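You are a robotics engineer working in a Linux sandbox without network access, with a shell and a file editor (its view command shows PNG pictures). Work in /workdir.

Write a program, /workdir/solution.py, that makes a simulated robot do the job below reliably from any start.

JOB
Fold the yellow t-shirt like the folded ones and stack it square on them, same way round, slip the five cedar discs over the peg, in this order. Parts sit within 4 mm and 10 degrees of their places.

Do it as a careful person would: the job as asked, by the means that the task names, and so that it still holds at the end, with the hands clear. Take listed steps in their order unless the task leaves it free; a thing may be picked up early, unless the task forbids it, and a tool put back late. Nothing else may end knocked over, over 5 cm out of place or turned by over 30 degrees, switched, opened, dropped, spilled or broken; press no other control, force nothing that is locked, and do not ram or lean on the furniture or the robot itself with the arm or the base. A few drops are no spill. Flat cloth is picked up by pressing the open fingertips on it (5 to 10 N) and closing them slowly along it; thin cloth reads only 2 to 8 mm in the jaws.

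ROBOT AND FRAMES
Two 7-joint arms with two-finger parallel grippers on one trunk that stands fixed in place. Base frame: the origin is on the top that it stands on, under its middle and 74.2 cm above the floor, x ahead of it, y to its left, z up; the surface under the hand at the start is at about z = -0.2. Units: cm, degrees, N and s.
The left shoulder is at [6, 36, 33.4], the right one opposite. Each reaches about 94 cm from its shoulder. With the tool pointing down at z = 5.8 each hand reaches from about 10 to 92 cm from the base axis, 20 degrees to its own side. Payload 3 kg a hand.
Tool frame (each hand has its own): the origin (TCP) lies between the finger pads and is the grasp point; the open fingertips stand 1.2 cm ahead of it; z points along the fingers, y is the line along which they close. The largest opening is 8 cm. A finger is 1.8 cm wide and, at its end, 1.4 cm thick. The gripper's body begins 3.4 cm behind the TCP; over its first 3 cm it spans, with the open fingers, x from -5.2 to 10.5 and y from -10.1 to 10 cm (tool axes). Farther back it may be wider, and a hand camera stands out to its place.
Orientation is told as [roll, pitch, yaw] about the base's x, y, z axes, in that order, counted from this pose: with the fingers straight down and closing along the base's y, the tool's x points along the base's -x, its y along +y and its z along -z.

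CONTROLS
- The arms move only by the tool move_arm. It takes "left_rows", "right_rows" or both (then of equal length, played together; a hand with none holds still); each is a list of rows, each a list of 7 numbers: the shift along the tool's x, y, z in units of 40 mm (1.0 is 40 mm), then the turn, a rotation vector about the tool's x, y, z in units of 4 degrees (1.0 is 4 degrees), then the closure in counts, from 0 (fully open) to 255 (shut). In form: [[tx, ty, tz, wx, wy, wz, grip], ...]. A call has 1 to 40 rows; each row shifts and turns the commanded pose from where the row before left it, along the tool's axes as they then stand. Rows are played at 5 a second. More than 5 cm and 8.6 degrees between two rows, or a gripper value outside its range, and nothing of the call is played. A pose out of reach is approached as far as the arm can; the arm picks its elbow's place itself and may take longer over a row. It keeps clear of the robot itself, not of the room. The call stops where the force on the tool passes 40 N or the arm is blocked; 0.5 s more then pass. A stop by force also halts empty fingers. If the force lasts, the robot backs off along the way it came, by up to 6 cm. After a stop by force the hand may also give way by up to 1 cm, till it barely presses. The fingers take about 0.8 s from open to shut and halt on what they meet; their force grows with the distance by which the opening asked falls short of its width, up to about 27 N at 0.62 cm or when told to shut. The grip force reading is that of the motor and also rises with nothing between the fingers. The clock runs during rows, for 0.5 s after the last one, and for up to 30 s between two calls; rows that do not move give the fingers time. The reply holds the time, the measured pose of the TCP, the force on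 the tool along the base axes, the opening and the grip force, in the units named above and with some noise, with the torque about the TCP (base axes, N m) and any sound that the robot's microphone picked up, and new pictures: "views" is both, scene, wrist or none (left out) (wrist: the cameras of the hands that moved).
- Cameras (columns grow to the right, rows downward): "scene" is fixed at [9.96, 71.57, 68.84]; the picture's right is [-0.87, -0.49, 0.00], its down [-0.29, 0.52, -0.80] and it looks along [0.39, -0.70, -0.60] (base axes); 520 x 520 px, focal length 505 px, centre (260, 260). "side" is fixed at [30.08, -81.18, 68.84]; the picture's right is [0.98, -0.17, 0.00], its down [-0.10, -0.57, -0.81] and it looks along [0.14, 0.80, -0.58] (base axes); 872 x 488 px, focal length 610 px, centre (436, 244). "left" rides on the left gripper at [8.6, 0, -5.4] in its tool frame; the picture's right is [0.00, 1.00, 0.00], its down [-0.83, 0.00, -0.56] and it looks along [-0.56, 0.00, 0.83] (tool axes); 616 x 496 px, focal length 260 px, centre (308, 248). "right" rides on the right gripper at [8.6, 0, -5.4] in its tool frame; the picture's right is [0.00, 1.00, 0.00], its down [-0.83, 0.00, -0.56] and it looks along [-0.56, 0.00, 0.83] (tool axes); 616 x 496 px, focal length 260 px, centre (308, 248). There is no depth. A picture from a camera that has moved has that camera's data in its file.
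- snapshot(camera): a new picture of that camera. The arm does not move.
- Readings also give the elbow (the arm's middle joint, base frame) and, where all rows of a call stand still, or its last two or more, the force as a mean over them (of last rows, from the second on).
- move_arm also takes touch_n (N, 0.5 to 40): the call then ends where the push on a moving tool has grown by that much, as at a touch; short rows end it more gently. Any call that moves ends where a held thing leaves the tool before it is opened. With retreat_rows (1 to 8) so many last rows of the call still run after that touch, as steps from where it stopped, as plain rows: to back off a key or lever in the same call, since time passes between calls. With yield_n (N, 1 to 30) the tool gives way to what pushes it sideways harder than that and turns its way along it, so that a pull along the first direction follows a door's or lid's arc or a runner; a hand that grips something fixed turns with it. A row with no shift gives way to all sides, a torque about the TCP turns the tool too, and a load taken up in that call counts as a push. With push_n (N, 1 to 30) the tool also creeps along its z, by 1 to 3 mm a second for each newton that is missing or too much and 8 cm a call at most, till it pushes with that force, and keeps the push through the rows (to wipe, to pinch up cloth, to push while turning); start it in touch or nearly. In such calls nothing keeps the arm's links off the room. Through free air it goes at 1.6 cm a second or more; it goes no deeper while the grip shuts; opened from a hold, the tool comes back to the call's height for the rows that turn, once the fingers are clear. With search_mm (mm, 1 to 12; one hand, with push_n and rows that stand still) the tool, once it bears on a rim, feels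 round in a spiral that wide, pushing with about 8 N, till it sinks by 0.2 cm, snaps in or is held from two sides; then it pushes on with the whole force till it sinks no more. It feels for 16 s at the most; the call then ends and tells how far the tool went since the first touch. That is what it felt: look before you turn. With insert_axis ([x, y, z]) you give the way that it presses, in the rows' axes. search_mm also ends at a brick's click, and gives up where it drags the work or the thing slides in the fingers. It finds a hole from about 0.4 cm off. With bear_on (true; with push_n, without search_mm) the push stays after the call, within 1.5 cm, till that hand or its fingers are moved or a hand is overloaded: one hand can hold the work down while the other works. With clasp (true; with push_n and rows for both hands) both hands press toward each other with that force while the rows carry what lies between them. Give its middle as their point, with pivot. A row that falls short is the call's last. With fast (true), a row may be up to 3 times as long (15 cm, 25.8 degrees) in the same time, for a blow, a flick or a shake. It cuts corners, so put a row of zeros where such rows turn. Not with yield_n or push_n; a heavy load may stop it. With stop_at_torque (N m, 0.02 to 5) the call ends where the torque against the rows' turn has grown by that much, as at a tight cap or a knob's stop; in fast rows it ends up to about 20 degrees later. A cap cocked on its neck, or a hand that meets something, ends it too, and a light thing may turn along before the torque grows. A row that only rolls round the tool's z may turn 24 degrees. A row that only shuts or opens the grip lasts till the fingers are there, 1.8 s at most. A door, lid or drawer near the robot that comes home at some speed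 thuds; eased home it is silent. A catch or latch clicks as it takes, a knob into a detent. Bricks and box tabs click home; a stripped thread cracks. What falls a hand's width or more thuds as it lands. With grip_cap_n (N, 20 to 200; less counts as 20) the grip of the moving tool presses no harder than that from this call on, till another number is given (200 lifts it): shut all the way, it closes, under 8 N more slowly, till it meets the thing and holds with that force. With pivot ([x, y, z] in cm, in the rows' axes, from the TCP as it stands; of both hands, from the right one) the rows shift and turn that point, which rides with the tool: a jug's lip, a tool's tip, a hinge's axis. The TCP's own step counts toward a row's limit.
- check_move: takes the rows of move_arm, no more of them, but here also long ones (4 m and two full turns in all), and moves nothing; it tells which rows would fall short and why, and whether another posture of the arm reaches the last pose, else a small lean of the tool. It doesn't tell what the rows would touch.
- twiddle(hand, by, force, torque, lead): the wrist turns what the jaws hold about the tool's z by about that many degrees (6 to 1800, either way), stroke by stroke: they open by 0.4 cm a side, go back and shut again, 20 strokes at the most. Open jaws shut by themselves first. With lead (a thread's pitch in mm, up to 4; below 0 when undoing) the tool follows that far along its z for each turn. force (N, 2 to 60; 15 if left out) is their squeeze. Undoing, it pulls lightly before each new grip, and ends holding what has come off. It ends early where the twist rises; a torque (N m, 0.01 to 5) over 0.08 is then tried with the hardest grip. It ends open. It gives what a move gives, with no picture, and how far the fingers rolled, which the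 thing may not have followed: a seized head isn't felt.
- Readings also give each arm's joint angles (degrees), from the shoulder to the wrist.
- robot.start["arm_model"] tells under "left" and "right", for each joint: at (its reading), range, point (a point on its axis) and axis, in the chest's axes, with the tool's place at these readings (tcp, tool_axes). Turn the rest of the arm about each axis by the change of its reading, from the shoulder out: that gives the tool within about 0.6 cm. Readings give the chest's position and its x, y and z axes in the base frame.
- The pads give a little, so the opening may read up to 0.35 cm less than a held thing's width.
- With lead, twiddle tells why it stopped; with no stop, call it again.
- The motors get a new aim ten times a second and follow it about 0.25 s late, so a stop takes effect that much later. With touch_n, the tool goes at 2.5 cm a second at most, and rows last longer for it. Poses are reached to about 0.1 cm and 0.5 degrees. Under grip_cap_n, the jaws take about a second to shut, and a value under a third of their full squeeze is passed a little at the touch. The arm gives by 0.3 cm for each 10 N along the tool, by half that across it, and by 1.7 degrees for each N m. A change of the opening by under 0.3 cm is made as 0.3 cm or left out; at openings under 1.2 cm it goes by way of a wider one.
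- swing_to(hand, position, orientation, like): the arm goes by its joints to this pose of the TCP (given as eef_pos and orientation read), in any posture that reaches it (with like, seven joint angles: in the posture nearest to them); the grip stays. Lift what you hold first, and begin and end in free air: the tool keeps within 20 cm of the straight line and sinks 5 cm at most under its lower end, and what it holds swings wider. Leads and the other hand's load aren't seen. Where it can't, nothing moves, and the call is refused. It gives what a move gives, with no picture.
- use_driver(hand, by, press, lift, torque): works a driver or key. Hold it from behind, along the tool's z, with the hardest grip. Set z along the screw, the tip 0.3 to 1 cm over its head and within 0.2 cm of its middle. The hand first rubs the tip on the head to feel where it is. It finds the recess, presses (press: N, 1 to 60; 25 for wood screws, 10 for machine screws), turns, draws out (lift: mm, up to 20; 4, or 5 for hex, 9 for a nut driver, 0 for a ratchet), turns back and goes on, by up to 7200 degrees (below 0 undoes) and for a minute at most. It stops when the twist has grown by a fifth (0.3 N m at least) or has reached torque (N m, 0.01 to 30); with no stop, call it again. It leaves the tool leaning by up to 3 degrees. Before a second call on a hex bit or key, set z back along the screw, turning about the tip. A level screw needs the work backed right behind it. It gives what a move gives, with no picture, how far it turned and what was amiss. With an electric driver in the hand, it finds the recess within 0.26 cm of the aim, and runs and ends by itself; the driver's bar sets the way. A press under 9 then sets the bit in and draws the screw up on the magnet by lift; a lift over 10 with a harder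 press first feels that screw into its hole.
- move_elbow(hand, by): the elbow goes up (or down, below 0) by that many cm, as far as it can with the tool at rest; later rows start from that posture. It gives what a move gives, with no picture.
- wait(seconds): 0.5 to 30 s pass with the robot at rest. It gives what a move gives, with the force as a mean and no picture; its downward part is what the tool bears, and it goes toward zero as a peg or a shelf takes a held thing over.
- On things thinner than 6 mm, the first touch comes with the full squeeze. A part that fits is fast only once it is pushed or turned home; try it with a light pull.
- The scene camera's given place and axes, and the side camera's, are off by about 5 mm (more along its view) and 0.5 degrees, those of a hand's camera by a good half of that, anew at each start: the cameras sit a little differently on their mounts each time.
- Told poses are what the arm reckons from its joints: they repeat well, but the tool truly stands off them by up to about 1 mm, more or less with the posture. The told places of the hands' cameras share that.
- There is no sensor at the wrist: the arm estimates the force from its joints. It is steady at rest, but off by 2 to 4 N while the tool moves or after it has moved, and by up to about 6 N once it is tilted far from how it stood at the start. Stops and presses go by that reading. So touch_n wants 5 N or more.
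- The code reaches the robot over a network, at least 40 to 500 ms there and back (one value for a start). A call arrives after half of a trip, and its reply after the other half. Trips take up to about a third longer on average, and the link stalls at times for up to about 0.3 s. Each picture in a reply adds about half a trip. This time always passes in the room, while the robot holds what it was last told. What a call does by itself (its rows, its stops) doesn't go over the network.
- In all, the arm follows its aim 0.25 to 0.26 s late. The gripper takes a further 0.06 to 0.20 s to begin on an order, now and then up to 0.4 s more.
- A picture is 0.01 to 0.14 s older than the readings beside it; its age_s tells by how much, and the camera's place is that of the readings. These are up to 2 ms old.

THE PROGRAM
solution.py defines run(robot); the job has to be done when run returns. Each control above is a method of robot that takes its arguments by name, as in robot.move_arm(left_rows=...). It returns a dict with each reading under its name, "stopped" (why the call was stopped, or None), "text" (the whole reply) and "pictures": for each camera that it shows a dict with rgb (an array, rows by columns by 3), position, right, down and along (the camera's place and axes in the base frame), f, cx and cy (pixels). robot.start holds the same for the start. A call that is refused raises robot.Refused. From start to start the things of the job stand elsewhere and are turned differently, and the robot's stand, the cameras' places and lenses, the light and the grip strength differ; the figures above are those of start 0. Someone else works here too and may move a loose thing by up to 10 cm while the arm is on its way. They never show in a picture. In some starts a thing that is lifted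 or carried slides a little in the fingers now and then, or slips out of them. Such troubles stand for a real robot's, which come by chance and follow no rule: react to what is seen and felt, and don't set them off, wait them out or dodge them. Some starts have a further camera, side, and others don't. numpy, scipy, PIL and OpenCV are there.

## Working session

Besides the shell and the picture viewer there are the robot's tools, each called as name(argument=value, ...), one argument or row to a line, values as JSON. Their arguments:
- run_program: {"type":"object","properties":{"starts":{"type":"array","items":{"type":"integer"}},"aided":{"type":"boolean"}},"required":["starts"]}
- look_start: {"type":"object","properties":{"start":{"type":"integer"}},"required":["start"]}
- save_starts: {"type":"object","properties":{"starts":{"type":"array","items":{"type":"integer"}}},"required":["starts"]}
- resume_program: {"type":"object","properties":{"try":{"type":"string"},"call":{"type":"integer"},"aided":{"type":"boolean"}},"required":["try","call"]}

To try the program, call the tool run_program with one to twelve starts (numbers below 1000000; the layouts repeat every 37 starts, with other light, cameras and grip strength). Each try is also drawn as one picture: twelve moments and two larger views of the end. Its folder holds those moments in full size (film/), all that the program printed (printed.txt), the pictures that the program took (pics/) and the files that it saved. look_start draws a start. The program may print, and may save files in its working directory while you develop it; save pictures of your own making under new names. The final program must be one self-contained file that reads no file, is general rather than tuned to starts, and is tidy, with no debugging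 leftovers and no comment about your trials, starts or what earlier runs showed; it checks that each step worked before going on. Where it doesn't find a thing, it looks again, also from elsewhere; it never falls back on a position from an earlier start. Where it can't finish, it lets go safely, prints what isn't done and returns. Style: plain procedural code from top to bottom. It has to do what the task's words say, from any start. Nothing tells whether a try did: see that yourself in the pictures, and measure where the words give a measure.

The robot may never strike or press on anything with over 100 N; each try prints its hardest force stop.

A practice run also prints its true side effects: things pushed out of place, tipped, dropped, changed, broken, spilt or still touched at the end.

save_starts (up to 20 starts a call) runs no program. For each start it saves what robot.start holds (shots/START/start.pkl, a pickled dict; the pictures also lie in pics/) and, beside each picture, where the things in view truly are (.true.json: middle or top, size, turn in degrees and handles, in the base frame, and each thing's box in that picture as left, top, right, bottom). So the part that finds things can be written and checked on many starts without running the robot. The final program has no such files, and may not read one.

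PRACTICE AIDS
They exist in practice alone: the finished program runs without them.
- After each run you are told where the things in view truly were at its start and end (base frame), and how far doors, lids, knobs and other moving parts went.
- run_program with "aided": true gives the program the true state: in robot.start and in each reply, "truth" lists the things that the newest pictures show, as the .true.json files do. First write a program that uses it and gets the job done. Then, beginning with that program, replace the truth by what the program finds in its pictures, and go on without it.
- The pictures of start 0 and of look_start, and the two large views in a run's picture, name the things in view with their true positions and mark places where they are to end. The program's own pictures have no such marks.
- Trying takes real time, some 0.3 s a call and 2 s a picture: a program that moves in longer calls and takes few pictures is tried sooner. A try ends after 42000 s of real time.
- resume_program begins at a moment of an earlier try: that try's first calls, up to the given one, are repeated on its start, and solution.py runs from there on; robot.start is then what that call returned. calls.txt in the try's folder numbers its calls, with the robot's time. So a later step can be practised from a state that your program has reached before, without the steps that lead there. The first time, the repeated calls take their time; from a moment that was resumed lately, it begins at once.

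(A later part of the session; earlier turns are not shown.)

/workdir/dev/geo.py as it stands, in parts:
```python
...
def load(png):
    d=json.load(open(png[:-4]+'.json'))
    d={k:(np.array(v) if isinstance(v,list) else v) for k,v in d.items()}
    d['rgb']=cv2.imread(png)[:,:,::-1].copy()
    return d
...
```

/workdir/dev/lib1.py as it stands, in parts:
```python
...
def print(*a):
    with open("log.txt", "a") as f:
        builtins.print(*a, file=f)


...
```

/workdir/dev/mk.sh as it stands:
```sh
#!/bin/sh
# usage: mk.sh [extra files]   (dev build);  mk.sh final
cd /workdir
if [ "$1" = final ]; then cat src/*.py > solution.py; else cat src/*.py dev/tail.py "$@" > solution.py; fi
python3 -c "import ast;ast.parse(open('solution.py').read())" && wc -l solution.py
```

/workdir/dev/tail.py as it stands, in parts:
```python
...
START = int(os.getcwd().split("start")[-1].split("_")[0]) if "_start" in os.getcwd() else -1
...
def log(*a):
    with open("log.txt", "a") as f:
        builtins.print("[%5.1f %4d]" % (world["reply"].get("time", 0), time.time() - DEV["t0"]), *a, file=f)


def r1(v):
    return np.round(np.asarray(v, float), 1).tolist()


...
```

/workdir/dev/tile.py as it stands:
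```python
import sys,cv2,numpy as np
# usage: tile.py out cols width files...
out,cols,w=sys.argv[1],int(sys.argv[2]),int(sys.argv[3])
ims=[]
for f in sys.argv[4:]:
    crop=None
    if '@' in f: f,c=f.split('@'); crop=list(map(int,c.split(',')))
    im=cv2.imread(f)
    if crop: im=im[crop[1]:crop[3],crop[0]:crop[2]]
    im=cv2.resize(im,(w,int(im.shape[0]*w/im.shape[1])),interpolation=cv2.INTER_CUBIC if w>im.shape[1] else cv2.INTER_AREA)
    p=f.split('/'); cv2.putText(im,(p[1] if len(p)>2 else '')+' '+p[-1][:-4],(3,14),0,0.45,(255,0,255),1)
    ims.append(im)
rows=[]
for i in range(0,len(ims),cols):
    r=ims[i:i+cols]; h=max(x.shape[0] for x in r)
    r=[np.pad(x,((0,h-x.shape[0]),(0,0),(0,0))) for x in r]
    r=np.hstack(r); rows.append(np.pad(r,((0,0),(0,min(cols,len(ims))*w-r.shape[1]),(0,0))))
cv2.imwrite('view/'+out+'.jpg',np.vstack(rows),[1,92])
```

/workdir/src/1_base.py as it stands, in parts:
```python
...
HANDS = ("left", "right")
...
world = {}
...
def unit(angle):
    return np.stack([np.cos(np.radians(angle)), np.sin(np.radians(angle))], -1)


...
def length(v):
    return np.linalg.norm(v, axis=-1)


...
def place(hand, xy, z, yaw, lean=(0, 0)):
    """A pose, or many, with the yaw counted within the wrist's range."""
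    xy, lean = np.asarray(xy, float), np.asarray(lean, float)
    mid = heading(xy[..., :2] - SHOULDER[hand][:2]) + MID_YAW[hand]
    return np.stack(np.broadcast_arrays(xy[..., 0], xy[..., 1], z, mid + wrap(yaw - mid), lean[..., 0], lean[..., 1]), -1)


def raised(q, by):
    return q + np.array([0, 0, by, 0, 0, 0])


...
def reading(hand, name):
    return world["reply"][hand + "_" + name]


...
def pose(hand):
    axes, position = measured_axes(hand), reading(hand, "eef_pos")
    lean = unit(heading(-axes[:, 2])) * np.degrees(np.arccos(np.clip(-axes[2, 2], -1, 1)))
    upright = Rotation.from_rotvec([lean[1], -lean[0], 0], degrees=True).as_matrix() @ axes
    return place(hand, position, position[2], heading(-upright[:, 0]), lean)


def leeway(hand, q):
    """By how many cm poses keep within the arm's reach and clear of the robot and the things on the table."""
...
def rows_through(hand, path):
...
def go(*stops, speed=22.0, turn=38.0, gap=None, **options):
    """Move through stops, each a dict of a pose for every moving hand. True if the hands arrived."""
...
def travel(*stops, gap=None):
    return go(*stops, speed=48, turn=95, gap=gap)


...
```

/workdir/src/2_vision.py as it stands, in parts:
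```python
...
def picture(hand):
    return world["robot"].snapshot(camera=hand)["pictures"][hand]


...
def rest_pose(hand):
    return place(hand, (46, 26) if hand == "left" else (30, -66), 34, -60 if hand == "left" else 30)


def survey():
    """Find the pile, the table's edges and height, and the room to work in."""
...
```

View /workdir/view/a.jpg

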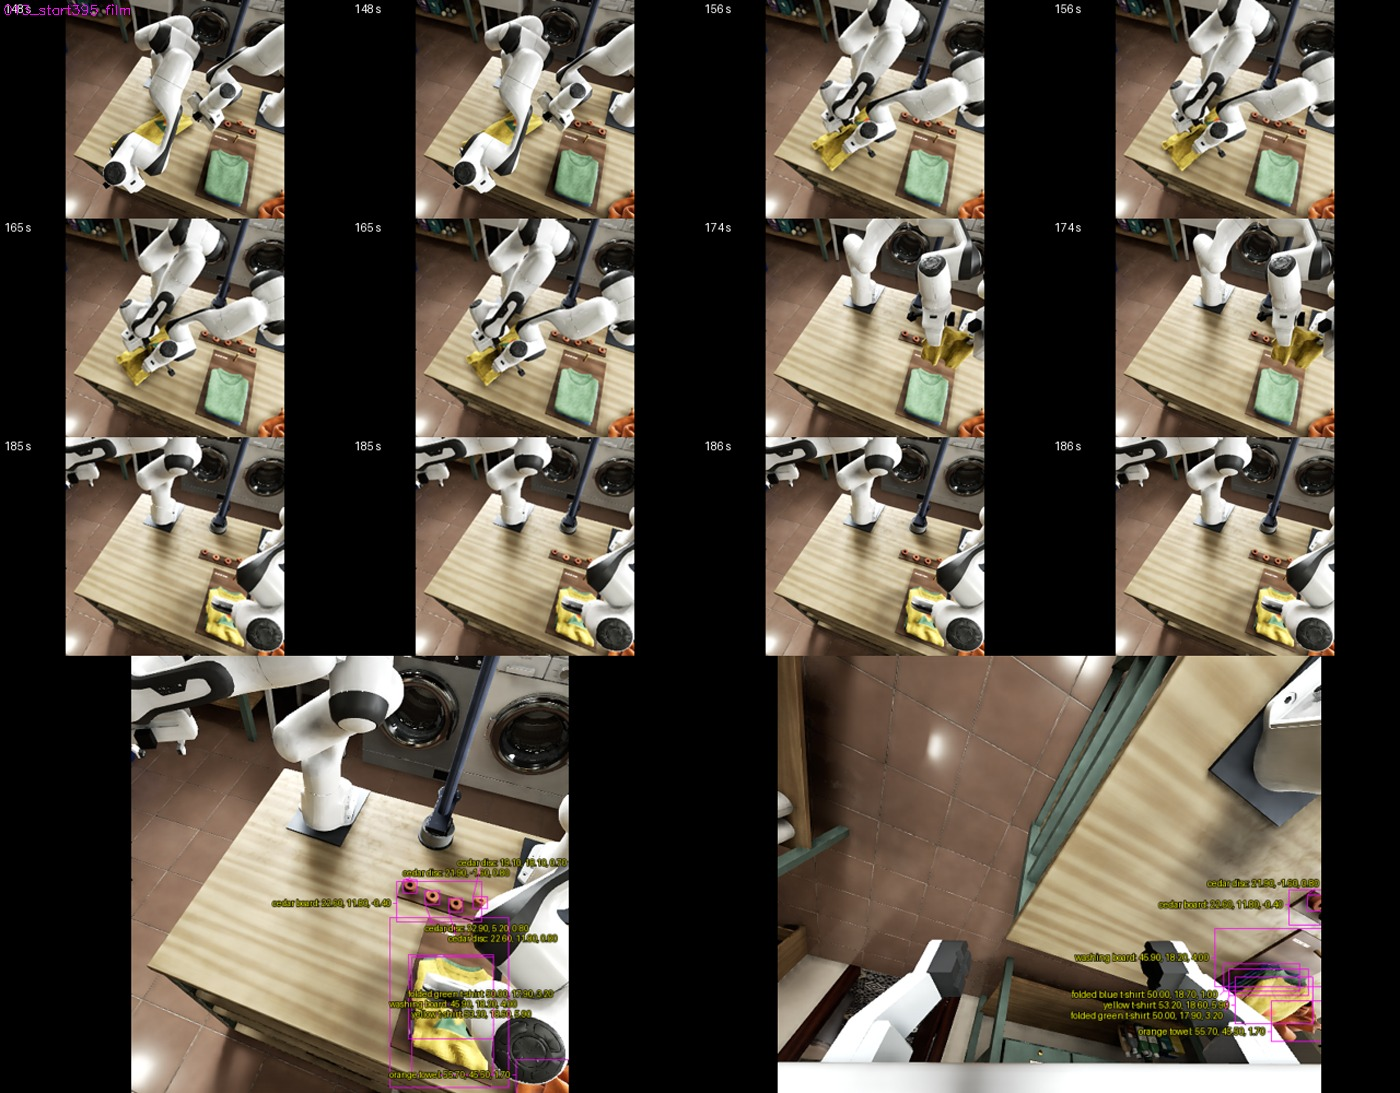

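```bash
cd /workdir
for s in 370 377 383; do echo == $s; grep -m5 -B1 "GO FAILED" runs/010_start$s/log.txt | cut -c1-420 | sed 's/np.float64//g'; done; head -12 runs/010_start384/calls.txt | tr '\n' ';'; head -3 runs/010_start384/log.txt | cut -c1-250; cat dev/fk.py
```

```text
== 370
[109.7 1241]    stretched to 34.8 of 34.8 [[0.0, -1.8, -0.8], [-1.4, 1.2, -0.8]]
[118.8 1369]    GO FAILED {'left': ([46.0, 26.0, 34.0, -60.0, 0.0, 0.0], [20.7, -19.2, 16.5, -89.6, -0.3, -0.0], 16.3, [8.4, 18.8, 61.1]), 'right': ([43.7, -37.3, 41.5, 5.5, 24.1, 2.3], [22.7, -56.8, 17.4, 88.4, 18.1, -19.1], 16.3, [17.9, -24.4, 61.5])}
--
[133.9 1437]    pinch True [('left', 0.32, 30.6, (1.48)), ('right', 0.32, 29.3, (1.5))]
[139.1 1498]    GO FAILED {'left': ([19.2, -16.0, 37.4, -100.0, 1.7, 9.8], [25.7, -17.0, 29.3, -96.0, 1.3, 9.9], 6.7, [26.0, 32.9, 59.0]), 'right': ([13.0, -51.2, 37.4, 80.0, 14.3, -22.8], [24.1, -53.9, 27.1, 85.2, 8.3, -17.6], 1.7, [11.7, -16.3, 58.8])}
[141.4 1523]    GO FAILED {'left': ([25.8, -15.8, 36.2, -96.0, 1.3, 10.0], [25.6, -16.9, 29.8, -96.0, 1.3, 10.0], 8.3, [25.9, 33.1, 59.1])}
--
[173.4 1917]    stretched to 50.0 of 50.1 [[-0.1, -2.9, 1.1], [-1.2, 1.8, -0.8]]
[176.8 1976]    GO FAILED {'left': ([20.5, -15.6, 2.8, -80.0, 0.0, 0.0], [22.5, -15.2, 5.1, -80.4, -0.9, 7.2], 4.1, [34.0, 26.3, 47.1]), 'right': ([29.1, -64.4, 2.8, 100.0, -16.0, -13.0], [32.8, -63.8, 6.7, 99.7, -14.7, -12.8], 8.0, [23.8, -38.2, 60.7])}
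--
[212.2 2331]    stretched to 50.1 of 50.1 [[-0.5, -1.3, 0.0], [-1.8, 1.2, -1.3]]
[216.6 2373]    GO FAILED {'left': ([20.5, -15.6, 2.8, -80.0, 0.0, 0.0], [22.5, -15.2, 5.0, -80.1, -0.9, 7.0], 4.1, [37.0, 29.0, 40.8]), 'right': ([29.1, -64.4, 2.8, 100.0, -16.0, -13.0], [32.9, -63.5, 6.7, 99.8, -14.9, -13.3], 8.0, [23.8, -38.2, 60.7])}
== 377
[122.5 1366]    pinch True [('left', 0.38, 21.6, (1.38)), ('right', 0.23, 20.9, (1.48))]
[125.8 1450]    GO FAILED {'left': ([23.7, -24.6, 36.7, -50.0, 13.8, 11.6], [25.7, -24.2, 34.2, -52.2, 12.3, 11.0], 2.0, [35.1, 26.5, 44.7]), 'right': ([46.7, -51.9, 36.7, 130.0, 6.4, -7.7], [46.6, -52.0, 36.4, 130.0, 6.4, -7.7], 12.4, [14.5, -21.6, 61.5])}
--
[157.9 1796]    stretched to 50.0 of 50.1 [[1.2, -4.0, 0.9], [1.2, 2.6, 0.7]]
[164.5 1880]    GO FAILED {'left': ([46.0, 26.0, 34.0, -60.0, 0.0, 0.0], [33.0, -17.3, 10.9, -89.8, 0.1, -0.1], 16.3, [37.6, 29.7, 38.7]), 'right': ([52.1, -42.8, 41.3, -3.5, 24.2, -1.5], [31.2, -67.8, 17.2, 88.4, -17.1, -9.9], 14.5, [31.6, -26.1, 51.2])}
--
[188.3 2096]    stretched to 50.0 of 50.1 [[0.0, -4.2, -2.0], [0.6, 3.5, 0.5]]
[195.7 2174]    GO FAILED {'left': ([46.0, 26.0, 34.0, -60.0, 0.0, 0.0], [33.3, -17.0, 12.0, -89.9, 0.2, -0.2], 16.3, [37.1, 29.8, 41.0]), 'right': ([52.1, -42.8, 41.3, -3.5, 24.2, -1.5], [31.2, -67.9, 17.2, 88.0, -17.1, -9.8], 14.5, [31.6, -26.1, 51.1])}
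== 383
[109.3 1332]    stretched to 34.9 of 34.8 [[0.2, 0.1, -2.2], [0.2, 2.6, 0.1]]
[118.3 1421]    GO FAILED {'left': ([46.0, 26.0, 34.0, -60.0, 0.0, 0.0], [22.9, -17.1, 9.3, -70.2, -17.0, -5.7], 16.3, [6.6, 14.8, 58.2]), 'right': ([52.7, -23.7, 41.5, 3.0, 24.2, 1.3], [35.8, -49.8, 17.6, 107.2, -12.2, -15.3], 13.2, [15.6, -14.2, 55.8])}
--
[132.8 1468]    pinch True [('left', 0.33, 41.3, (1.53)), ('right', 0.21, 39.8, (1.59))]
[137.4 1521]    GO FAILED {'left': ([14.8, -17.9, 37.0, -60.0, 5.6, 26.3], [27.6, -12.0, 26.6, -64.0, 1.2, 18.8], 3.1, [23.3, 37.7, 61.0]), 'right': ([32.6, -48.8, 37.0, 120.0, 5.0, -8.7], [42.8, -45.6, 27.8, 116.4, 4.8, -9.0], 10.0, [15.7, -10.8, 51.8])}
[139.3 1539]    GO FAILED {'left': ([27.8, -9.8, 33.2, -63.9, 1.6, 18.6], [27.6, -11.7, 27.6, -63.9, 1.6, 18.6], 12.0, [23.4, 38.6, 60.9])}
[140.9 1555]    GO FAILED {'left': ([46.0, 26.0, 34.0, -60.0, 0.0, 0.0], [27.8, -11.4, 27.7, -63.9, 1.6, 18.6], 16.3, [23.4, 38.9, 60.9])}
[141.7 1563]    GO FAILED {'left': ([46.0, 26.0, 34.0, -60.0, 0.0, 0.0], [27.8, -11.4, 27.7, -63.9, 1.6, 18.6], 16.3, [23.4, 38.9, 60.9])}
1 1.3 s move_arm;2 1.4 s snapshot;3 2.9 s move_arm;4 2.9 s snapshot;5 3.1 s snapshot;6 5.1 s move_arm;7 5.2 s snapshot;8 7.3 s move_arm;9 8.9 s move_arm;10 12.2 s move_arm;11 14.6 s move_arm;12 17.6 s move_arm;[  5.1    7] look o01 area 318 whole (0.21, 9.6)
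[ 14.6   15] survey True z 0.79 [39.3, -6.3] -13.5 [21.3, 17.7] work [25.8, -46.4] -14.5 {'centre': [39.4, -6.2, 3.5], 'yaw': 77.0} [-0.4, 9.2]
[ 17.6   19] look o02 area 307 whole (0.21, np.float64(8.8))
import pickle,numpy as np
from scipy.spatial.transform import Rotation as Ro
AM=pickle.load(open('/workdir/shots/0/start.pkl','rb'))['arm_model']
def fk(h,j):
    m=AM[h]; P=np.array(m['point']+[m['tcp']]); A=np.array(m['axis']+m['tool_axes'])
    for i in range(7):
        R=Ro.from_rotvec(A[i]/np.linalg.norm(A[i])*(j[i]-m['at'][i]),degrees=True)
        P[i+1:]=P[i]+R.apply(P[i+1:]-P[i]); A[i+1:]=R.apply(A[i+1:])
    return P+[0,0,33.4],A
```

```bash
cd /workdir; python3 -c "
import pickle
m=pickle.load(open('shots/0/start.pkl','rb'))['arm_model']['left']; print(m['range'],m['at'],m['point'])"
cat > dev/r2.py <<'EOF'


def why(hand, q):
    r = world["robot"].check_move(**{hand + "_rows": rows_through(hand, np.array([q]))})
    return r["text"][:420].replace("\n", " | ")


def run(robot):
    world.update(robot=robot, reply=robot.start, gap=dict.fromkeys(HANDS, 8), table_z=0.0, obstacles={}, moves_left=8)
    inner = grip
    def g(hands, gaps, **k):
        log("before", r1(pose("right")), reading("right", "ft_force"))
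        for i in range(4):
            out = inner(hands, gaps[:5], **k)
            log("after", r1(pose("right")), reading("right", "ft_force"))
        return out
    globals()["grip"] = g
    survey()
    globals()["grip"] = inner
    if START != 0:
        return
    travel({"right": rest_pose("right")})
    for way in [[(40, -15, 10, -90, 0, 10), (25.7, -17, 29.3, -96, 1.3, 9.9), (19.2, -16, 37.4, -100, 1.7, 9.8)],
                [(50, -10, 30, -80, 0, 10), (20.5, -15.6, 4, -80, 0, 0)],
                [(40, -10, 10, -70, 0, 10), (23.7, -24.6, 36.7, -50, 13.8, 11.6)],
                [(60, -17, 30, -90, 0, 10), (33, -17.3, 5, -90, 0, 0), (33, -17.3, 17, -90, 0, 0)],
                [(45, -5, 10, -70, 0, 10), (27.6, -12, 26.6, -64, 1.2, 18.8), (14.8, -17.9, 37, -60, 5.6, 26.3)]]:
        for q in np.array(way, float):
            if not go({"left": q}):
                log("joints", reading("left", "joint angles"), world["reply"]["text"][:60].replace("\n", "|"), "...", world["reply"]["text"][-100:].replace("\n", "|"))
                log(why("left", q))
                picture("scene"); picture("side")
                break
        else:
            log("ok", reading("left", "joint angles"), reading("left", "elbow"))
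EOF
dev/mk.sh dev/r2.py
```

```text
[[-164.0, 164.0], [-99.0, 99.0], [-164.0, 164.0], [6.0, 174.0], [-164.0, 164.0], [-33.0, 179.0], [-209.0, 119.0]] [9.06, 1.67, 5.67, 120.36, -0.2, 57.99, 14.81] [[6.0, 36.0, 0.0], [6.0, 36.0, 0.0], [6.91, 35.85, 31.59], [14.89, 33.76, 31.35], [50.59, 24.33, 17.98], [50.59, 24.33, 17.98], [59.1, 22.08, 7.28]]
1035 solution.py
```

run_program(
  starts=[0,384],
  aided=true,
)

```text
start 0: the program ran to its end; ended at 51 s after 26 calls; force stops 0; side effects: none; picture: runs/014_start0/film.png
truly, at the start (base frame, cm): yellow t-shirt middle [60.0, -36.0, 2.8], its own corners (two of the hem, then the upper outer ends) [[56.8, -37.1, 0.6], [59.3, -37.8, -0.1], [65.7, -44.7, -0.1], [57.5, -26.0, -0.1]], the middle of its top edge [64.4, -34.4, 0.0], 21% lying open; cedar disc middle [30.3, -2.8, 1.2], turned 84.0 degrees; cedar disc middle [28.7, 7.2, 1.4], turned 96.0 degrees; cedar disc middle [28.0, 13.8, 1.4], turned 96.0 degrees; cedar disc middle [27.4, 20.4, 1.4], turned 96.0 degrees; cedar disc middle [22.7, 29.6, 1.1], turned 67.0 degrees; folded green t-shirt middle [55.0, 21.5, 3.7], turned 97.0 degrees; folded blue t-shirt middle [55.0, 22.4, 1.6], turned 94.0 degrees; washing board middle [50.8, 21.6, 4.6], turned 96.0 degrees; orange towel middle [59.0, 49.4, 2.3], its own corners [[58.5, 57.5, 0.3], [49.4, 46.6, 1.3], [68.5, 45.3, 0.1], [55.1, 55.1, 5.1]], 24% lying open; cedar board middle [28.0, 13.8, 0.2], turned 96.0 degrees
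truly, at the end (base frame, cm): yellow t-shirt middle [60.0, -36.0, 2.8], its own corners (two of the hem, then the upper outer ends) [[56.8, -37.1, 0.6], [59.3, -37.8, -0.1], [65.7, -44.7, -0.1], [57.5, -26.0, -0.1]], the middle of its top edge [64.4, -34.4, 0.0], 21% lying open; cedar disc middle [30.3, -2.8, 1.2], turned 84.0 degrees; cedar disc middle [28.7, 7.2, 1.4], turned 96.0 degrees; cedar disc middle [28.0, 13.8, 1.4], turned 96.0 degrees; cedar disc middle [27.4, 20.4, 1.4], turned 96.0 degrees; cedar disc middle [22.7, 29.6, 1.1], turned 67.0 degrees

start 384: the program ran to its end; ended at 17 s after 14 calls; force stops 0; side effects: none; picture: runs/014_start384/film.png
truly, at the start (base frame, cm): yellow t-shirt middle [23.5, -66.8, 2.6], its own corners (two of the hem, then the upper outer ends) [[20.1, -67.3, 0.4], [22.5, -68.5, -0.3], [27.6, -76.4, -0.3], [22.7, -56.5, -0.2]], the middle of its top edge [28.1, -66.0, -0.2], 21% lying open; cedar disc middle [6.8, -15.3, 1.2], turned -178.0 degrees; cedar disc middle [8.1, -9.3, 1.2], turned -166.0 degrees; cedar disc middle [11.4, -4.3, 1.2], turned 76.0 degrees; cedar disc middle [13.0, 2.1, 1.2], turned 76.0 degrees; cedar disc middle [12.7, 7.8, 1.2], turned 160.0 degrees; folded green t-shirt middle [39.4, -6.2, 3.5], turned 77.0 degrees; folded blue t-shirt middle [39.7, -5.4, 1.4], turned 74.0 degrees; washing board middle [35.5, -4.7, 4.4], turned 76.0 degrees; orange towel middle [52.7, 18.6, 2.1], its own corners [[55.0, 26.4, 0.1], [42.7, 19.2, 1.1], [60.2, 11.6, -0.1], [50.9, 25.3, 4.9]], 24% lying open
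truly, at the end (base frame, cm): yellow t-shirt middle [23.5, -66.8, 2.6], its own corners (two of the hem, then the upper outer ends) [[20.1, -67.3, 0.4], [22.5, -68.5, -0.3], [27.6, -76.4, -0.3], [22.7, -56.5, -0.2]], the middle of its top edge [28.1, -66.0, -0.2], 21% lying open; cedar disc middle [6.8, -15.3, 1.2], turned -178.0 degrees; cedar disc middle [8.1, -9.3, 1.2], turned -166.0 degrees; cedar disc middle [11.4, -4.3, 1.2], turned 76.0 degrees; cedar disc middle [13.0, 2.1, 1.2], turned 76.0 degrees; cedar disc middle [12.7, 7.8, 1.2], turned 160.0 degrees; folded green t-shirt middle [39.4, -6.2, 3.5], turned 77.0 degrees; folded blue t-shirt middle [39.7, -5.4, 1.4], turned 74.0 degrees; washing board middle [35.5, -4.7, 4.4], turned 76.0 degrees; orange towel middle [52.7, 18.6, 2.1], its own corners [[55.0, 26.4, 0.1], [42.7, 19.2, 1.1], [60.2, 11.6, -0.1], [50.9, 25.3, 4.9]], 24% lying open; cedar board middle [11.4, -4.3, 0.0], turned 76.0 degrees
```

```bash
cd /workdir; cat runs/014_start*/log.txt | cut -c1-480
```

```text
[  3.6    5] look o01 area 305 whole (0.21, 9.8)
[  7.7    8] before [53.0, -13.9, 3.2, 115.0, 0.2, -0.0] [-1.1, 2.0, 1.2]
[  9.3    9] after [53.0, -14.1, 2.4, 115.0, 0.2, -0.0] [-0.8, 0.4, 0.5]
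[ 11.0   10] after [53.0, -14.0, 1.3, 115.0, 0.2, -0.0] [-1.2, 1.8, 0.5]
[ 12.7   12] after [53.0, -14.0, 1.0, 115.0, -0.0, -0.0] [-2.9, -0.1, 6.6]
[ 14.4   14] after [53.0, -14.0, 1.0, 115.0, -0.0, -0.0] [-2.9, -0.3, 6.8]
[ 15.8   15] survey True z -0.17 [55.4, 21.6] 8.0 [21.8, 18.2] work [56.0, -21.1] 6.0 {'centre': [55.0, 21.5, 3.7], 'yaw': 97.0} [-0.2, 9.4]
[ 25.7   23] ok [38.3, -10.2, 34.6, 124.2, 12.5, 55.8, -33.3] [3.99, 31.7, 65.72]
[ 32.0   28] ok [56.4, 30.3, 15.7, 128.0, -19.8, 23.8, 8.1] [16.8, 15.8, 56.69]
[ 37.5   32] ok [36.3, 11.8, 35.5, 103.4, 11.6, 60.9, 15.6] [13.69, 24.4, 62.99]
[ 45.3   38] ok [37.4, 22.8, 26.8, 116.3, -14.9, 44.3, -16.5] [18.8, 21.51, 59.7]
[ 51.2   42] ok [31.6, -17.5, 45.6, 133.5, 37.7, 39.2, -7.1] [-0.5, 33.12, 65.28]
[  5.5    7] look o01 area 318 whole (0.21, 9.6)
[  9.2   10] before [38.0, -30.0, 3.1, 100.6, -0.0, 0.1] [0.0, -0.5, 1.5]
[ 10.8   11] after [38.0, -30.0, 2.6, 100.6, -0.0, 0.1] [0.2, -0.5, 1.9]
[ 12.3   13] after [38.0, -30.0, 2.2, 100.5, -0.0, 0.1] [-0.4, -0.2, 1.9]
[ 13.9   14] after [38.0, -30.0, 1.6, 100.5, -0.0, 0.1] [-0.3, 0.2, 0.6]
[ 15.5   15] after [38.0, -30.0, 0.8, 100.5, -0.0, 0.1] [-0.6, -0.1, 0.5]
[ 17.2   17] survey True z -0.36 [39.5, -6.5] -14.0 [21.7, 18.2] work [26.1, -46.8] -15.0 {'centre': [39.4, -6.2, 3.5], 'yaw': 77.0} [-0.4, 9.2]
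```

```bash
cd /workdir; python3 dev/tile.py a 5 380 runs/010_start403/o0[3-9].png runs/010_start370/o0[3-7].png runs/010_start395/o0[5-7].png runs/010_start379/o0[4-8].png
```

```text
(no output)
```

View /workdir/view/a.jpg

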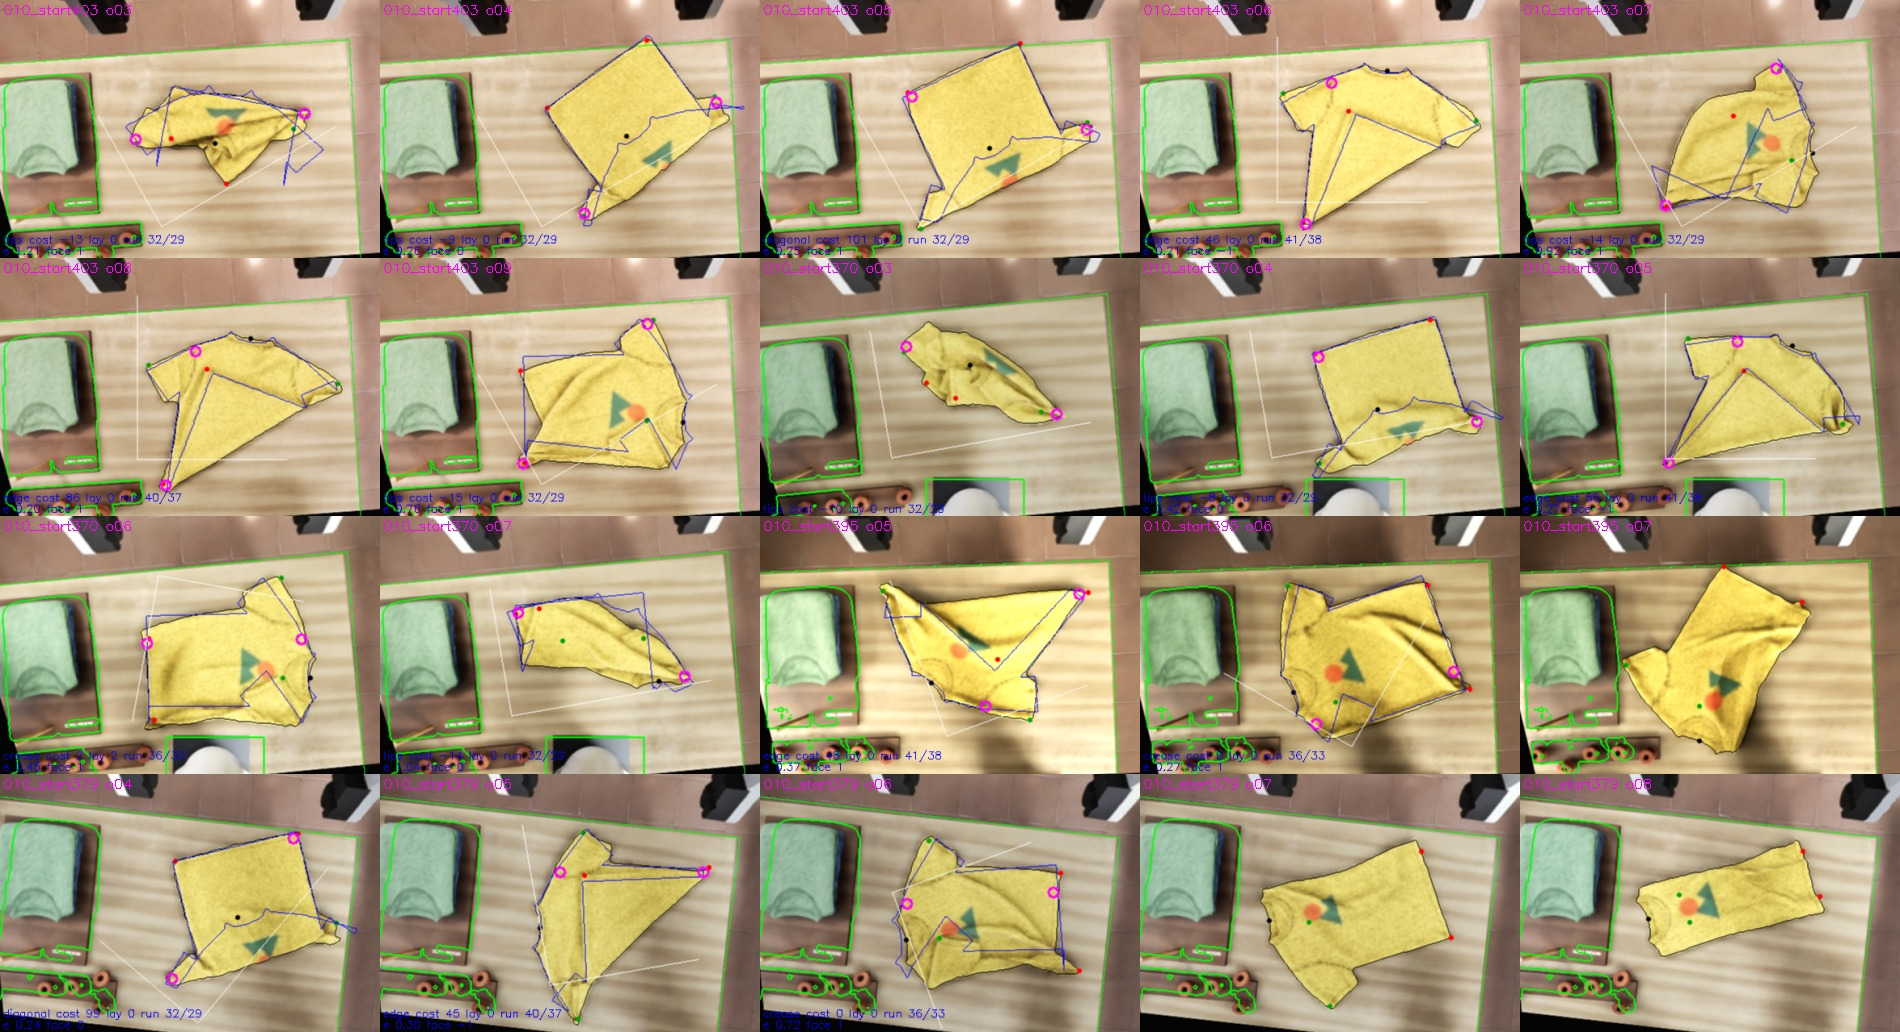

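```bash
cd /workdir; cat dev/geo.py | head -40; python3 - <<'EOF'
import json,glob,numpy as np
rows=[]
for s in range(37):
    D={};wb=None
    for f in glob.glob('shots/%d/pics/*.true.json'%s):
        d=json.load(open(f)); d=d if isinstance(d,list) else d['things']
        for t in d:
            if t['name']=='cedar disc': D[tuple(t['centre'])]=t.get('tilt')
            if t['name']=='washing board': wb=t
    P=np.array(list(D))[:,:2]; a=np.radians(wb['yaw']-90); peg=np.array(wb['centre'][:2])-14*np.array([np.cos(a),np.sin(a)])
    dd=np.linalg.norm(P[:,None]-P[None],axis=2)+99*np.eye(len(P))
    n=lambda c:np.linalg.norm(P-c,axis=1).min()
    rows.append((round(n((1,0)),1),s,len(D),round(n((6,36))),round(n((6,-36))),round(dd.min(),1),peg.round().astype(int).tolist(),round(np.linalg.norm(peg-(6,36))),round(np.linalg.norm(peg-(6,-36))),[t for t in D.values() if t]))
for r in sorted(rows): print(*r)
EOF
```

```text
import numpy as np,cv2,json,pickle
def load(png):
    d=json.load(open(png[:-4]+'.json'))
    d={k:(np.array(v) if isinstance(v,list) else v) for k,v in d.items()}
    d['rgb']=cv2.imread(png)[:,:,::-1].copy()
    return d
def proj(p,P):
    d=np.asarray(P,float)-p['position']
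    z=d@p['along']
    return np.stack([p['cx']+p['f']*(d@p['right'])/z,p['cy']+p['f']*(d@p['down'])/z],-1),z
def ortho(p,z0,x0=-20,x1=100,y0=-110,y1=80,s=5):
    xs=x1-(np.arange(int((x1-x0)*s))+.5)/s; ys=y1-(np.arange(int((y1-y0)*s))+.5)/s
    X,Y=np.meshgrid(xs,ys,indexing='ij')
    uv,z=proj(p,np.stack([X,Y,X*0+z0],-1))
    uv[z<1]=-100
    return cv2.remap(p['rgb'],(uv[...,0]-.5).astype('f'),(uv[...,1]-.5).astype('f'),cv2.INTER_LINEAR)
9.0 32 5 29 13 5.2 [23, -2] 42 37 [21, 23]
9.8 13 5 16 30 6.6 [20, 13] 27 50 [22]
10.3 20 5 21 26 6.4 [23, 9] 32 48 [22, 21]
10.8 9 5 24 20 6.2 [21, 0] 39 39 [21, 20, 20]
11.3 14 5 29 21 5.7 [22, -1] 41 38 []
11.5 2 5 18 27 6.6 [24, 11] 30 51 [20]
11.7 17 5 24 25 6.6 [23, 5] 36 44 []
12.0 6 5 27 21 6.6 [23, 2] 38 41 []
13.9 21 5 22 22 6.6 [23, 8] 33 47 [18, 21]
14.1 19 5 16 26 6.0 [24, 13] 29 53 [16]
15.4 12 5 16 33 6.1 [25, 14] 29 54 [17]
16.0 28 5 29 22 6.2 [27, 1] 41 42 []
16.1 26 5 13 34 7.7 [27, 16] 28 56 [19, 17, 24]
16.9 1 5 22 39 6.5 [34, 20] 32 63 [19]
17.2 5 5 19 40 6.6 [32, 22] 29 63 [19]
17.4 15 5 26 30 6.6 [34, 10] 38 54 [20, 25]
17.7 4 5 23 40 6.9 [34, 18] 34 61 [26, 18]
17.7 11 5 13 35 6.6 [25, 20] 25 59 [24]
18.8 16 5 29 21 6.9 [29, 1] 42 44 [20]
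19.6 3 5 26 26 7.5 [33, 4] 42 49 [22, 21]
19.6 22 5 26 29 6.3 [32, 7] 39 50 [21]
20.0 24 5 34 22 6.6 [34, -4] 49 43 [17, 20]
21.0 25 5 19 38 6.6 [32, 18] 32 60 [24]
21.1 8 5 20 37 6.5 [32, 18] 32 60 []
21.4 30 5 21 30 6.6 [32, 11] 36 53 [17, 17]
22.0 10 5 23 35 6.6 [36, 17] 35 60 [17, 21, 20]
22.1 27 5 21 38 6.6 [34, 16] 34 59 [26]
22.6 31 5 23 45 6.6 [35, 23] 32 66 [17]
22.6 34 5 19 37 6.1 [32, 17] 32 59 []
23.4 29 5 23 50 8.1 [40, 23] 37 69 [18, 22]
23.8 23 5 24 32 5.5 [33, 11] 37 54 []
24.1 36 5 25 36 6.6 [35, 10] 39 55 [21, 22]
24.8 7 5 21 49 5.3 [34, 26] 30 68 []
25.4 18 5 20 51 6.5 [36, 28] 31 71 []
26.6 35 5 24 31 6.5 [36, 10] 39 55 [18, 20]
27.5 33 5 20 49 7.0 [37, 26] 33 70 [19]
28.6 0 5 18 41 6.6 [37, 20] 35 64 [21, 18]
```

```bash
cd /workdir; python3 dev/tile.py a 3 620 runs/010_start384/pics/000_scene.png runs/010_start384/pics/004_left.png runs/010_start370/pics/004_left.png runs/010_start370/pics/000_scene.png runs/010_start395/pics/101_left.png@160,0,420,140 runs/012_start395/pics/103_side.png@380,100,540,280
```

```text
(no output)
```

View /workdir/view/a.jpg

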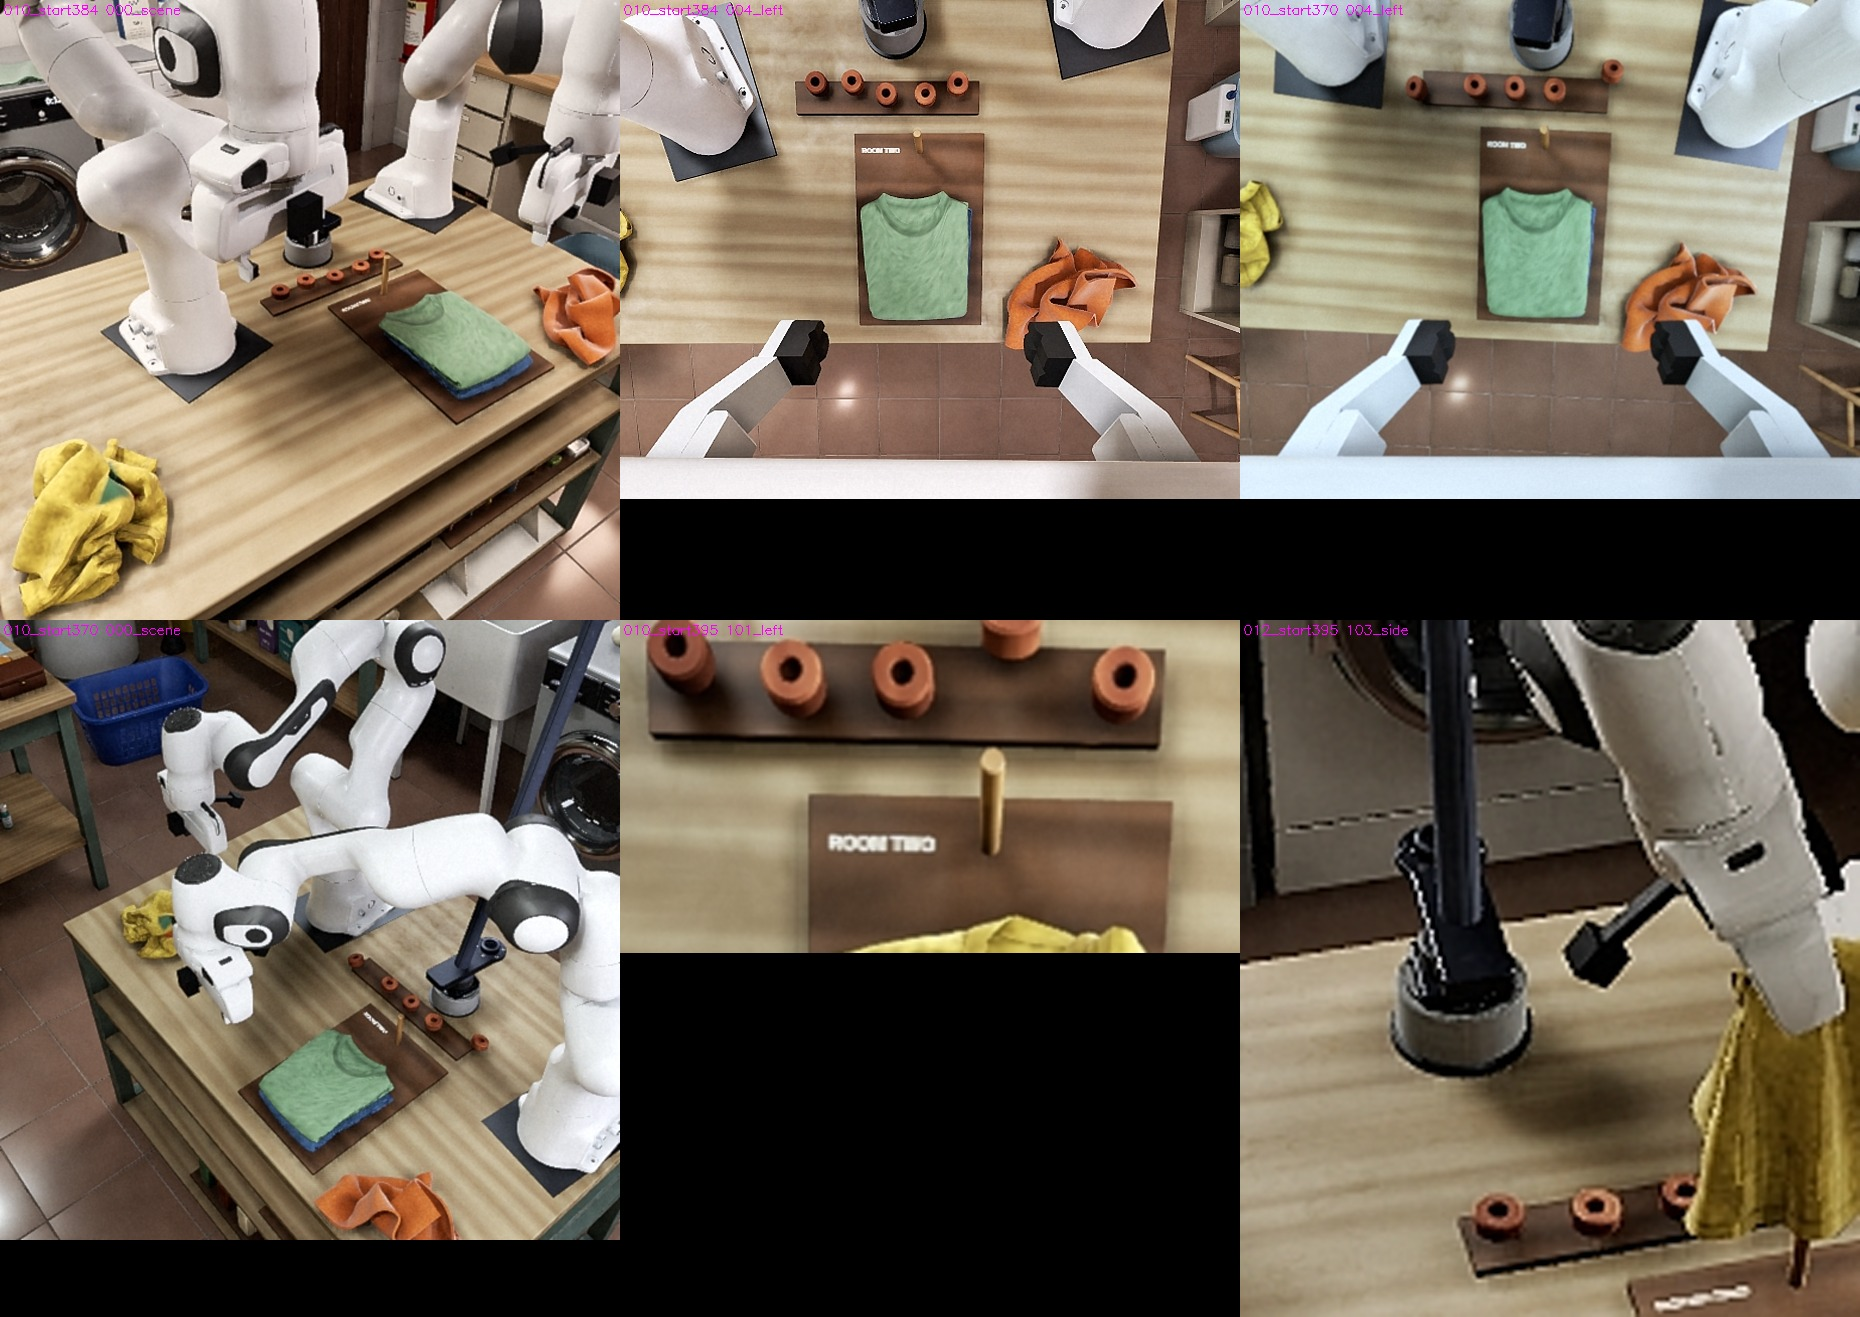

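```bash
cd /workdir; grep -h -B2 -A6 check_move dev/e*.py dev/lib*.py | head -50; grep -h -i -m3 "fall\|reach" runs/00[3-9]*/printed.txt runs/00[3-9]*/log.txt | cut -c1-400 | sort -u | head -8; python3 - <<'EOF'
import pickle
d=pickle.load(open('runs/008_start14/data.pkl','rb')); print(type(d), str(d)[:900])
EOF
```

```text
    rows = {h + "_rows": rows_through(h, [(np.array(a[0], float), a[1]) for a in w], [0] * len(w)) for h, w in ways.items()}
    try:
        r = S["robot"].check_move(**rows)
    except Exception as e:
        return "EXC " + str(e)
    return r["text"] + str([k for k in r])


def probe(robot):
   SHORT by 1.3 {'left': ([53.7, -7.9, 39.6, -40.5, -0.0, 0.0], [52.7, -7.0, 39.6, -40.6, -0.9, 0.6], [-12.9, 27.5, 68.9, 91.4, -26.4, 78.2, 18.3]), 'right': ([59.8, -13.1, 39.6, 139.5, -0.0, 0.0], [60.3, -13.8, 39.5, 139.2, 0.6, -0.7], [-47.5, 56.2, 101.6, 98.9, -53.8, 94.3, -82.8])} ['left hand out of reach, approached as far as the arm can: row 9 (row 9: the arm would meet the other arm; short 
   SHORT by 1.3 {'left': ([56.7, 11.1, 16.8, -127.7, 0.0, 0.0], [57.2, 11.8, 16.8, -127.3, 0.3, 0.6], [-25.7, 26.1, 52.0, 122.3, -28.4, 44.7, -82.9]), 'right': ([51.8, 4.7, 16.8, 52.3, 0.0, 0.0], [50.9, 3.7, 16.6, 52.5, -0.6, -0.8], [-13.6, 37.8, 59.5, 114.4, -42.2, 51.4, 16.0])} ['right hand out of reach, approached as far as the arm can: row 9 (row 9: the arm would meet the other arm; short by 1
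   SHORT by 1.6 {'left': ([27.5, 17.2, 39.5, -72.9, -0.0, 0.0], [27.5, 17.8, 39.5, -72.7, -0.0, 1.4], [-100.3, 61.4, 151.6, 152.0, -24.3, 85.3, -6.0]), 'right': ([29.8, 9.6, 39.5, 107.1, -0.0, 0.0], [30.4, 8.0, 39.4, 107.4, 0.5, -1.5], [57.5, -10.5, 3.0, 121.4, 1.8, 68.0, -47.6])} ['right hand out of reach, approached as far as the arm can: row 9 (row 9: the arm would meet the other arm; short by 
   SHORT by 10.7 {'left': ([76.8, -6.9, 34.7, -88.0, -0.7, 20.0], [71.8, -6.9, 43.8, -87.9, -0.6, 20.0], [15.5, 57.8, 51.9, 26.0, -27.8, 91.7, -49.3]), 'right': ([77.6, -30.6, 34.7, 92.0, 0.7, -20.0], [74.2, -30.7, 44.8, 92.0, 0.7, -20.3], [-22.5, 27.6, 30.1, 68.6, 6.8, 86.1, -87.9])} ['left hand out of reach, approached as far as the arm can: row 13 (row 13: the arm is stretched; short by 1.8 cm 
   SHORT by 10.9 {'left': ([76.8, -6.7, 34.4, -88.0, -0.7, 20.0], [72.0, -6.9, 43.7, -88.1, -0.9, 20.0], [17.1, 55.6, 41.4, 27.3, -18.3, 90.1, -51.2]), 'right': ([77.6, -30.7, 34.4, 92.0, 0.7, -20.0], [73.9, -31.1, 44.7, 92.0, 0.9, -20.1], [-21.7, 26.6, 28.0, 69.7, 8.0, 86.1, -88.8])} ['left hand out of reach, approached as far as the arm can: row 13 (row 13: the arm is stretched; short by 1.2 cm 
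   SHORT by 12.4 {'left': ([41.3, -49.6, 13.2, 3.2, -10.0, -0.6], [42.0, -37.4, 15.7, -4.4, -8.4, -0.4], [65.8, 71.4, -0.4, 30.6, -7.7, 75.1, 63.1]), 'right': ([77.3, -47.6, 13.2, 183.2, 10.0, 0.6], [75.1, -45.4, 15.4, 167.1, 12.0, 0.4], [-38.1, 56.1, 47.5, 73.7, -39.4, 79.4, -155.9])} ['left hand out of reach, approached as far as the arm can: row 10 (row 10: the arm is stretched; short by 3.8 cm
   SHORT by 18.0 {'left': ([49.9, -24.5, 1.4, -157.9, 18.5, 7.5], [49.5, -17.7, 13.2, -147.7, 16.6, 6.7], [8.9, 56.9, 51.8, 85.3, -27.9, 62.3, -85.9]), 'right': ([30.0, -32.6, 1.4, 22.1, -18.5, -7.5], [34.5, -30.6, 18.7, 17.9, -8.3, -5.6], [-43.1, -72.6, 69.6, 173.6, 77.8, 71.9, -57.7])} ['right hand out of reach, approached as far as the arm can: row 1 (row 1: joint 4 at its end (1 is at the shou
   SHORT by 3.0 {'left': ([48.5, -10.8, 16.6, -17.8, -9.5, 3.1], [45.7, -9.8, 16.6, -17.8, -9.6, 3.3], [-2.2, 32.5, 54.2, 118.4, -48.6, 42.2, 64.7]), 'right': ([56.1, -13.2, 16.6, 162.2, 9.5, -3.1], [58.0, -13.8, 16.5, 162.1, 9.3, -2.9], [-47.2, 69.9, 84.0, 112.5, -63.6, 79.1, -101.7])} ['left hand out of reach, approached as far as the arm can: row 8 (row 8: the arm would meet the other arm; shor
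<class 'list'> [{'stage': 0, 'ok': np.True_, 'goal': {'left': array([ 44.58758945, -11.97187291,  16.5       , -49.45213888,
       -19.50249044,  22.79589583]), 'right': array([ 71.89107606, -43.88612707,  16.5       , 130.54786112,
        19.50249044, -22.79589583])}, 'pose': {'left': array([ 44.58      , -11.96      ,  16.51      , -49.66742662,
       -19.56914063,  22.34649708]), 'right': array([ 71.9       , -43.85      ,  16.6       , 131.24603581,
        19.7745239 , -22.82639765])}, 'joints': {'left': [56.7, 20.0, -4.9, 132.4, 2.9, -2.0, -0.1], 'right': [-15.7, 46.9, 5.4, 71.4, 14.1, 86.4, -146.4]}, 'text': "time: 4.3\nleft_eef_pos: [44.58, -11.96, 16.51]\nleft_orientation: [0.5, -29.7, -49.8]\nleft_ft_force: [-0.9, -1.1, -0.4]\nleft_wrist_torque: [-0.03, -0.12, 0.16]\nleft_finger_gap: 3.0\nleft_finger_force: 0.1\nleft_joint angles: [56.7, 20.0, -4.9, 132.4, 2.9, -2.0, -0.1]\nleft_elbow: [16
```

```bash
cd /workdir; python3 - <<'EOF'
import pickle
d=pickle.load(open('runs/008_start14/data.pkl','rb'))
print([x['text'].split('chest axes:')[-1].split('\n')[1:] for x in d if not x['ok']][:1])
print([x['text'].split('chest axes:')[-1].split('\n')[1:] for x in d if x['ok']][:1])
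EOF
cat > dev/r2.py <<'EOF'


def run(robot):
    world.update(robot=robot, reply=robot.start, gap=dict.fromkeys(HANDS, 5.5), table_z=0.0, obstacles={})
    hand = "left" if START in (0, 7) else "right"
    other = HANDS[hand == "left"]
    travel({other: place(other, (40, 66 if other == "left" else -66), 34, 0), hand: place(hand, (36, 0), 25, 0)})
    rng, data = np.random.default_rng(START), []
    while len(data) < 900:
        if rng.random() < 0.7:
            xy = (1, 0) + unit(rng.uniform(-85, 85)) * rng.uniform(8, 17)
        else:
            xy = rng.uniform((4, -24), (26, 32))
        yaw = rng.uniform(-180, 180)
        lean, side = rng.uniform(-24, 38), rng.choice([0, rng.uniform(-20, 20)])
        q = place(hand, xy, 1.5, yaw, lean * unit(yaw) + side * unit(yaw + 90))
        room = leeway(hand, q)
        if not -6 < room < 4 or length(xy - (1, 0)) < 8:
            continue
        via = place(hand, xy + (14, 0), 15, yaw, q[4:])
        path = np.array([(pose(hand) + via) / 2, via, raised(q, 12), q])
        r = robot.check_move(**{hand + "_rows": rows_through(hand, path)})
        data.append((hand, q, lean, side, room, r["text"], {k: v for k, v in r.items() if k != "text"}))
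    pickle.dump(data, open("data.pkl", "wb"))
EOF
dev/mk.sh dev/r2.py
```

```text
[[]]
[[]]
1024 solution.py
```

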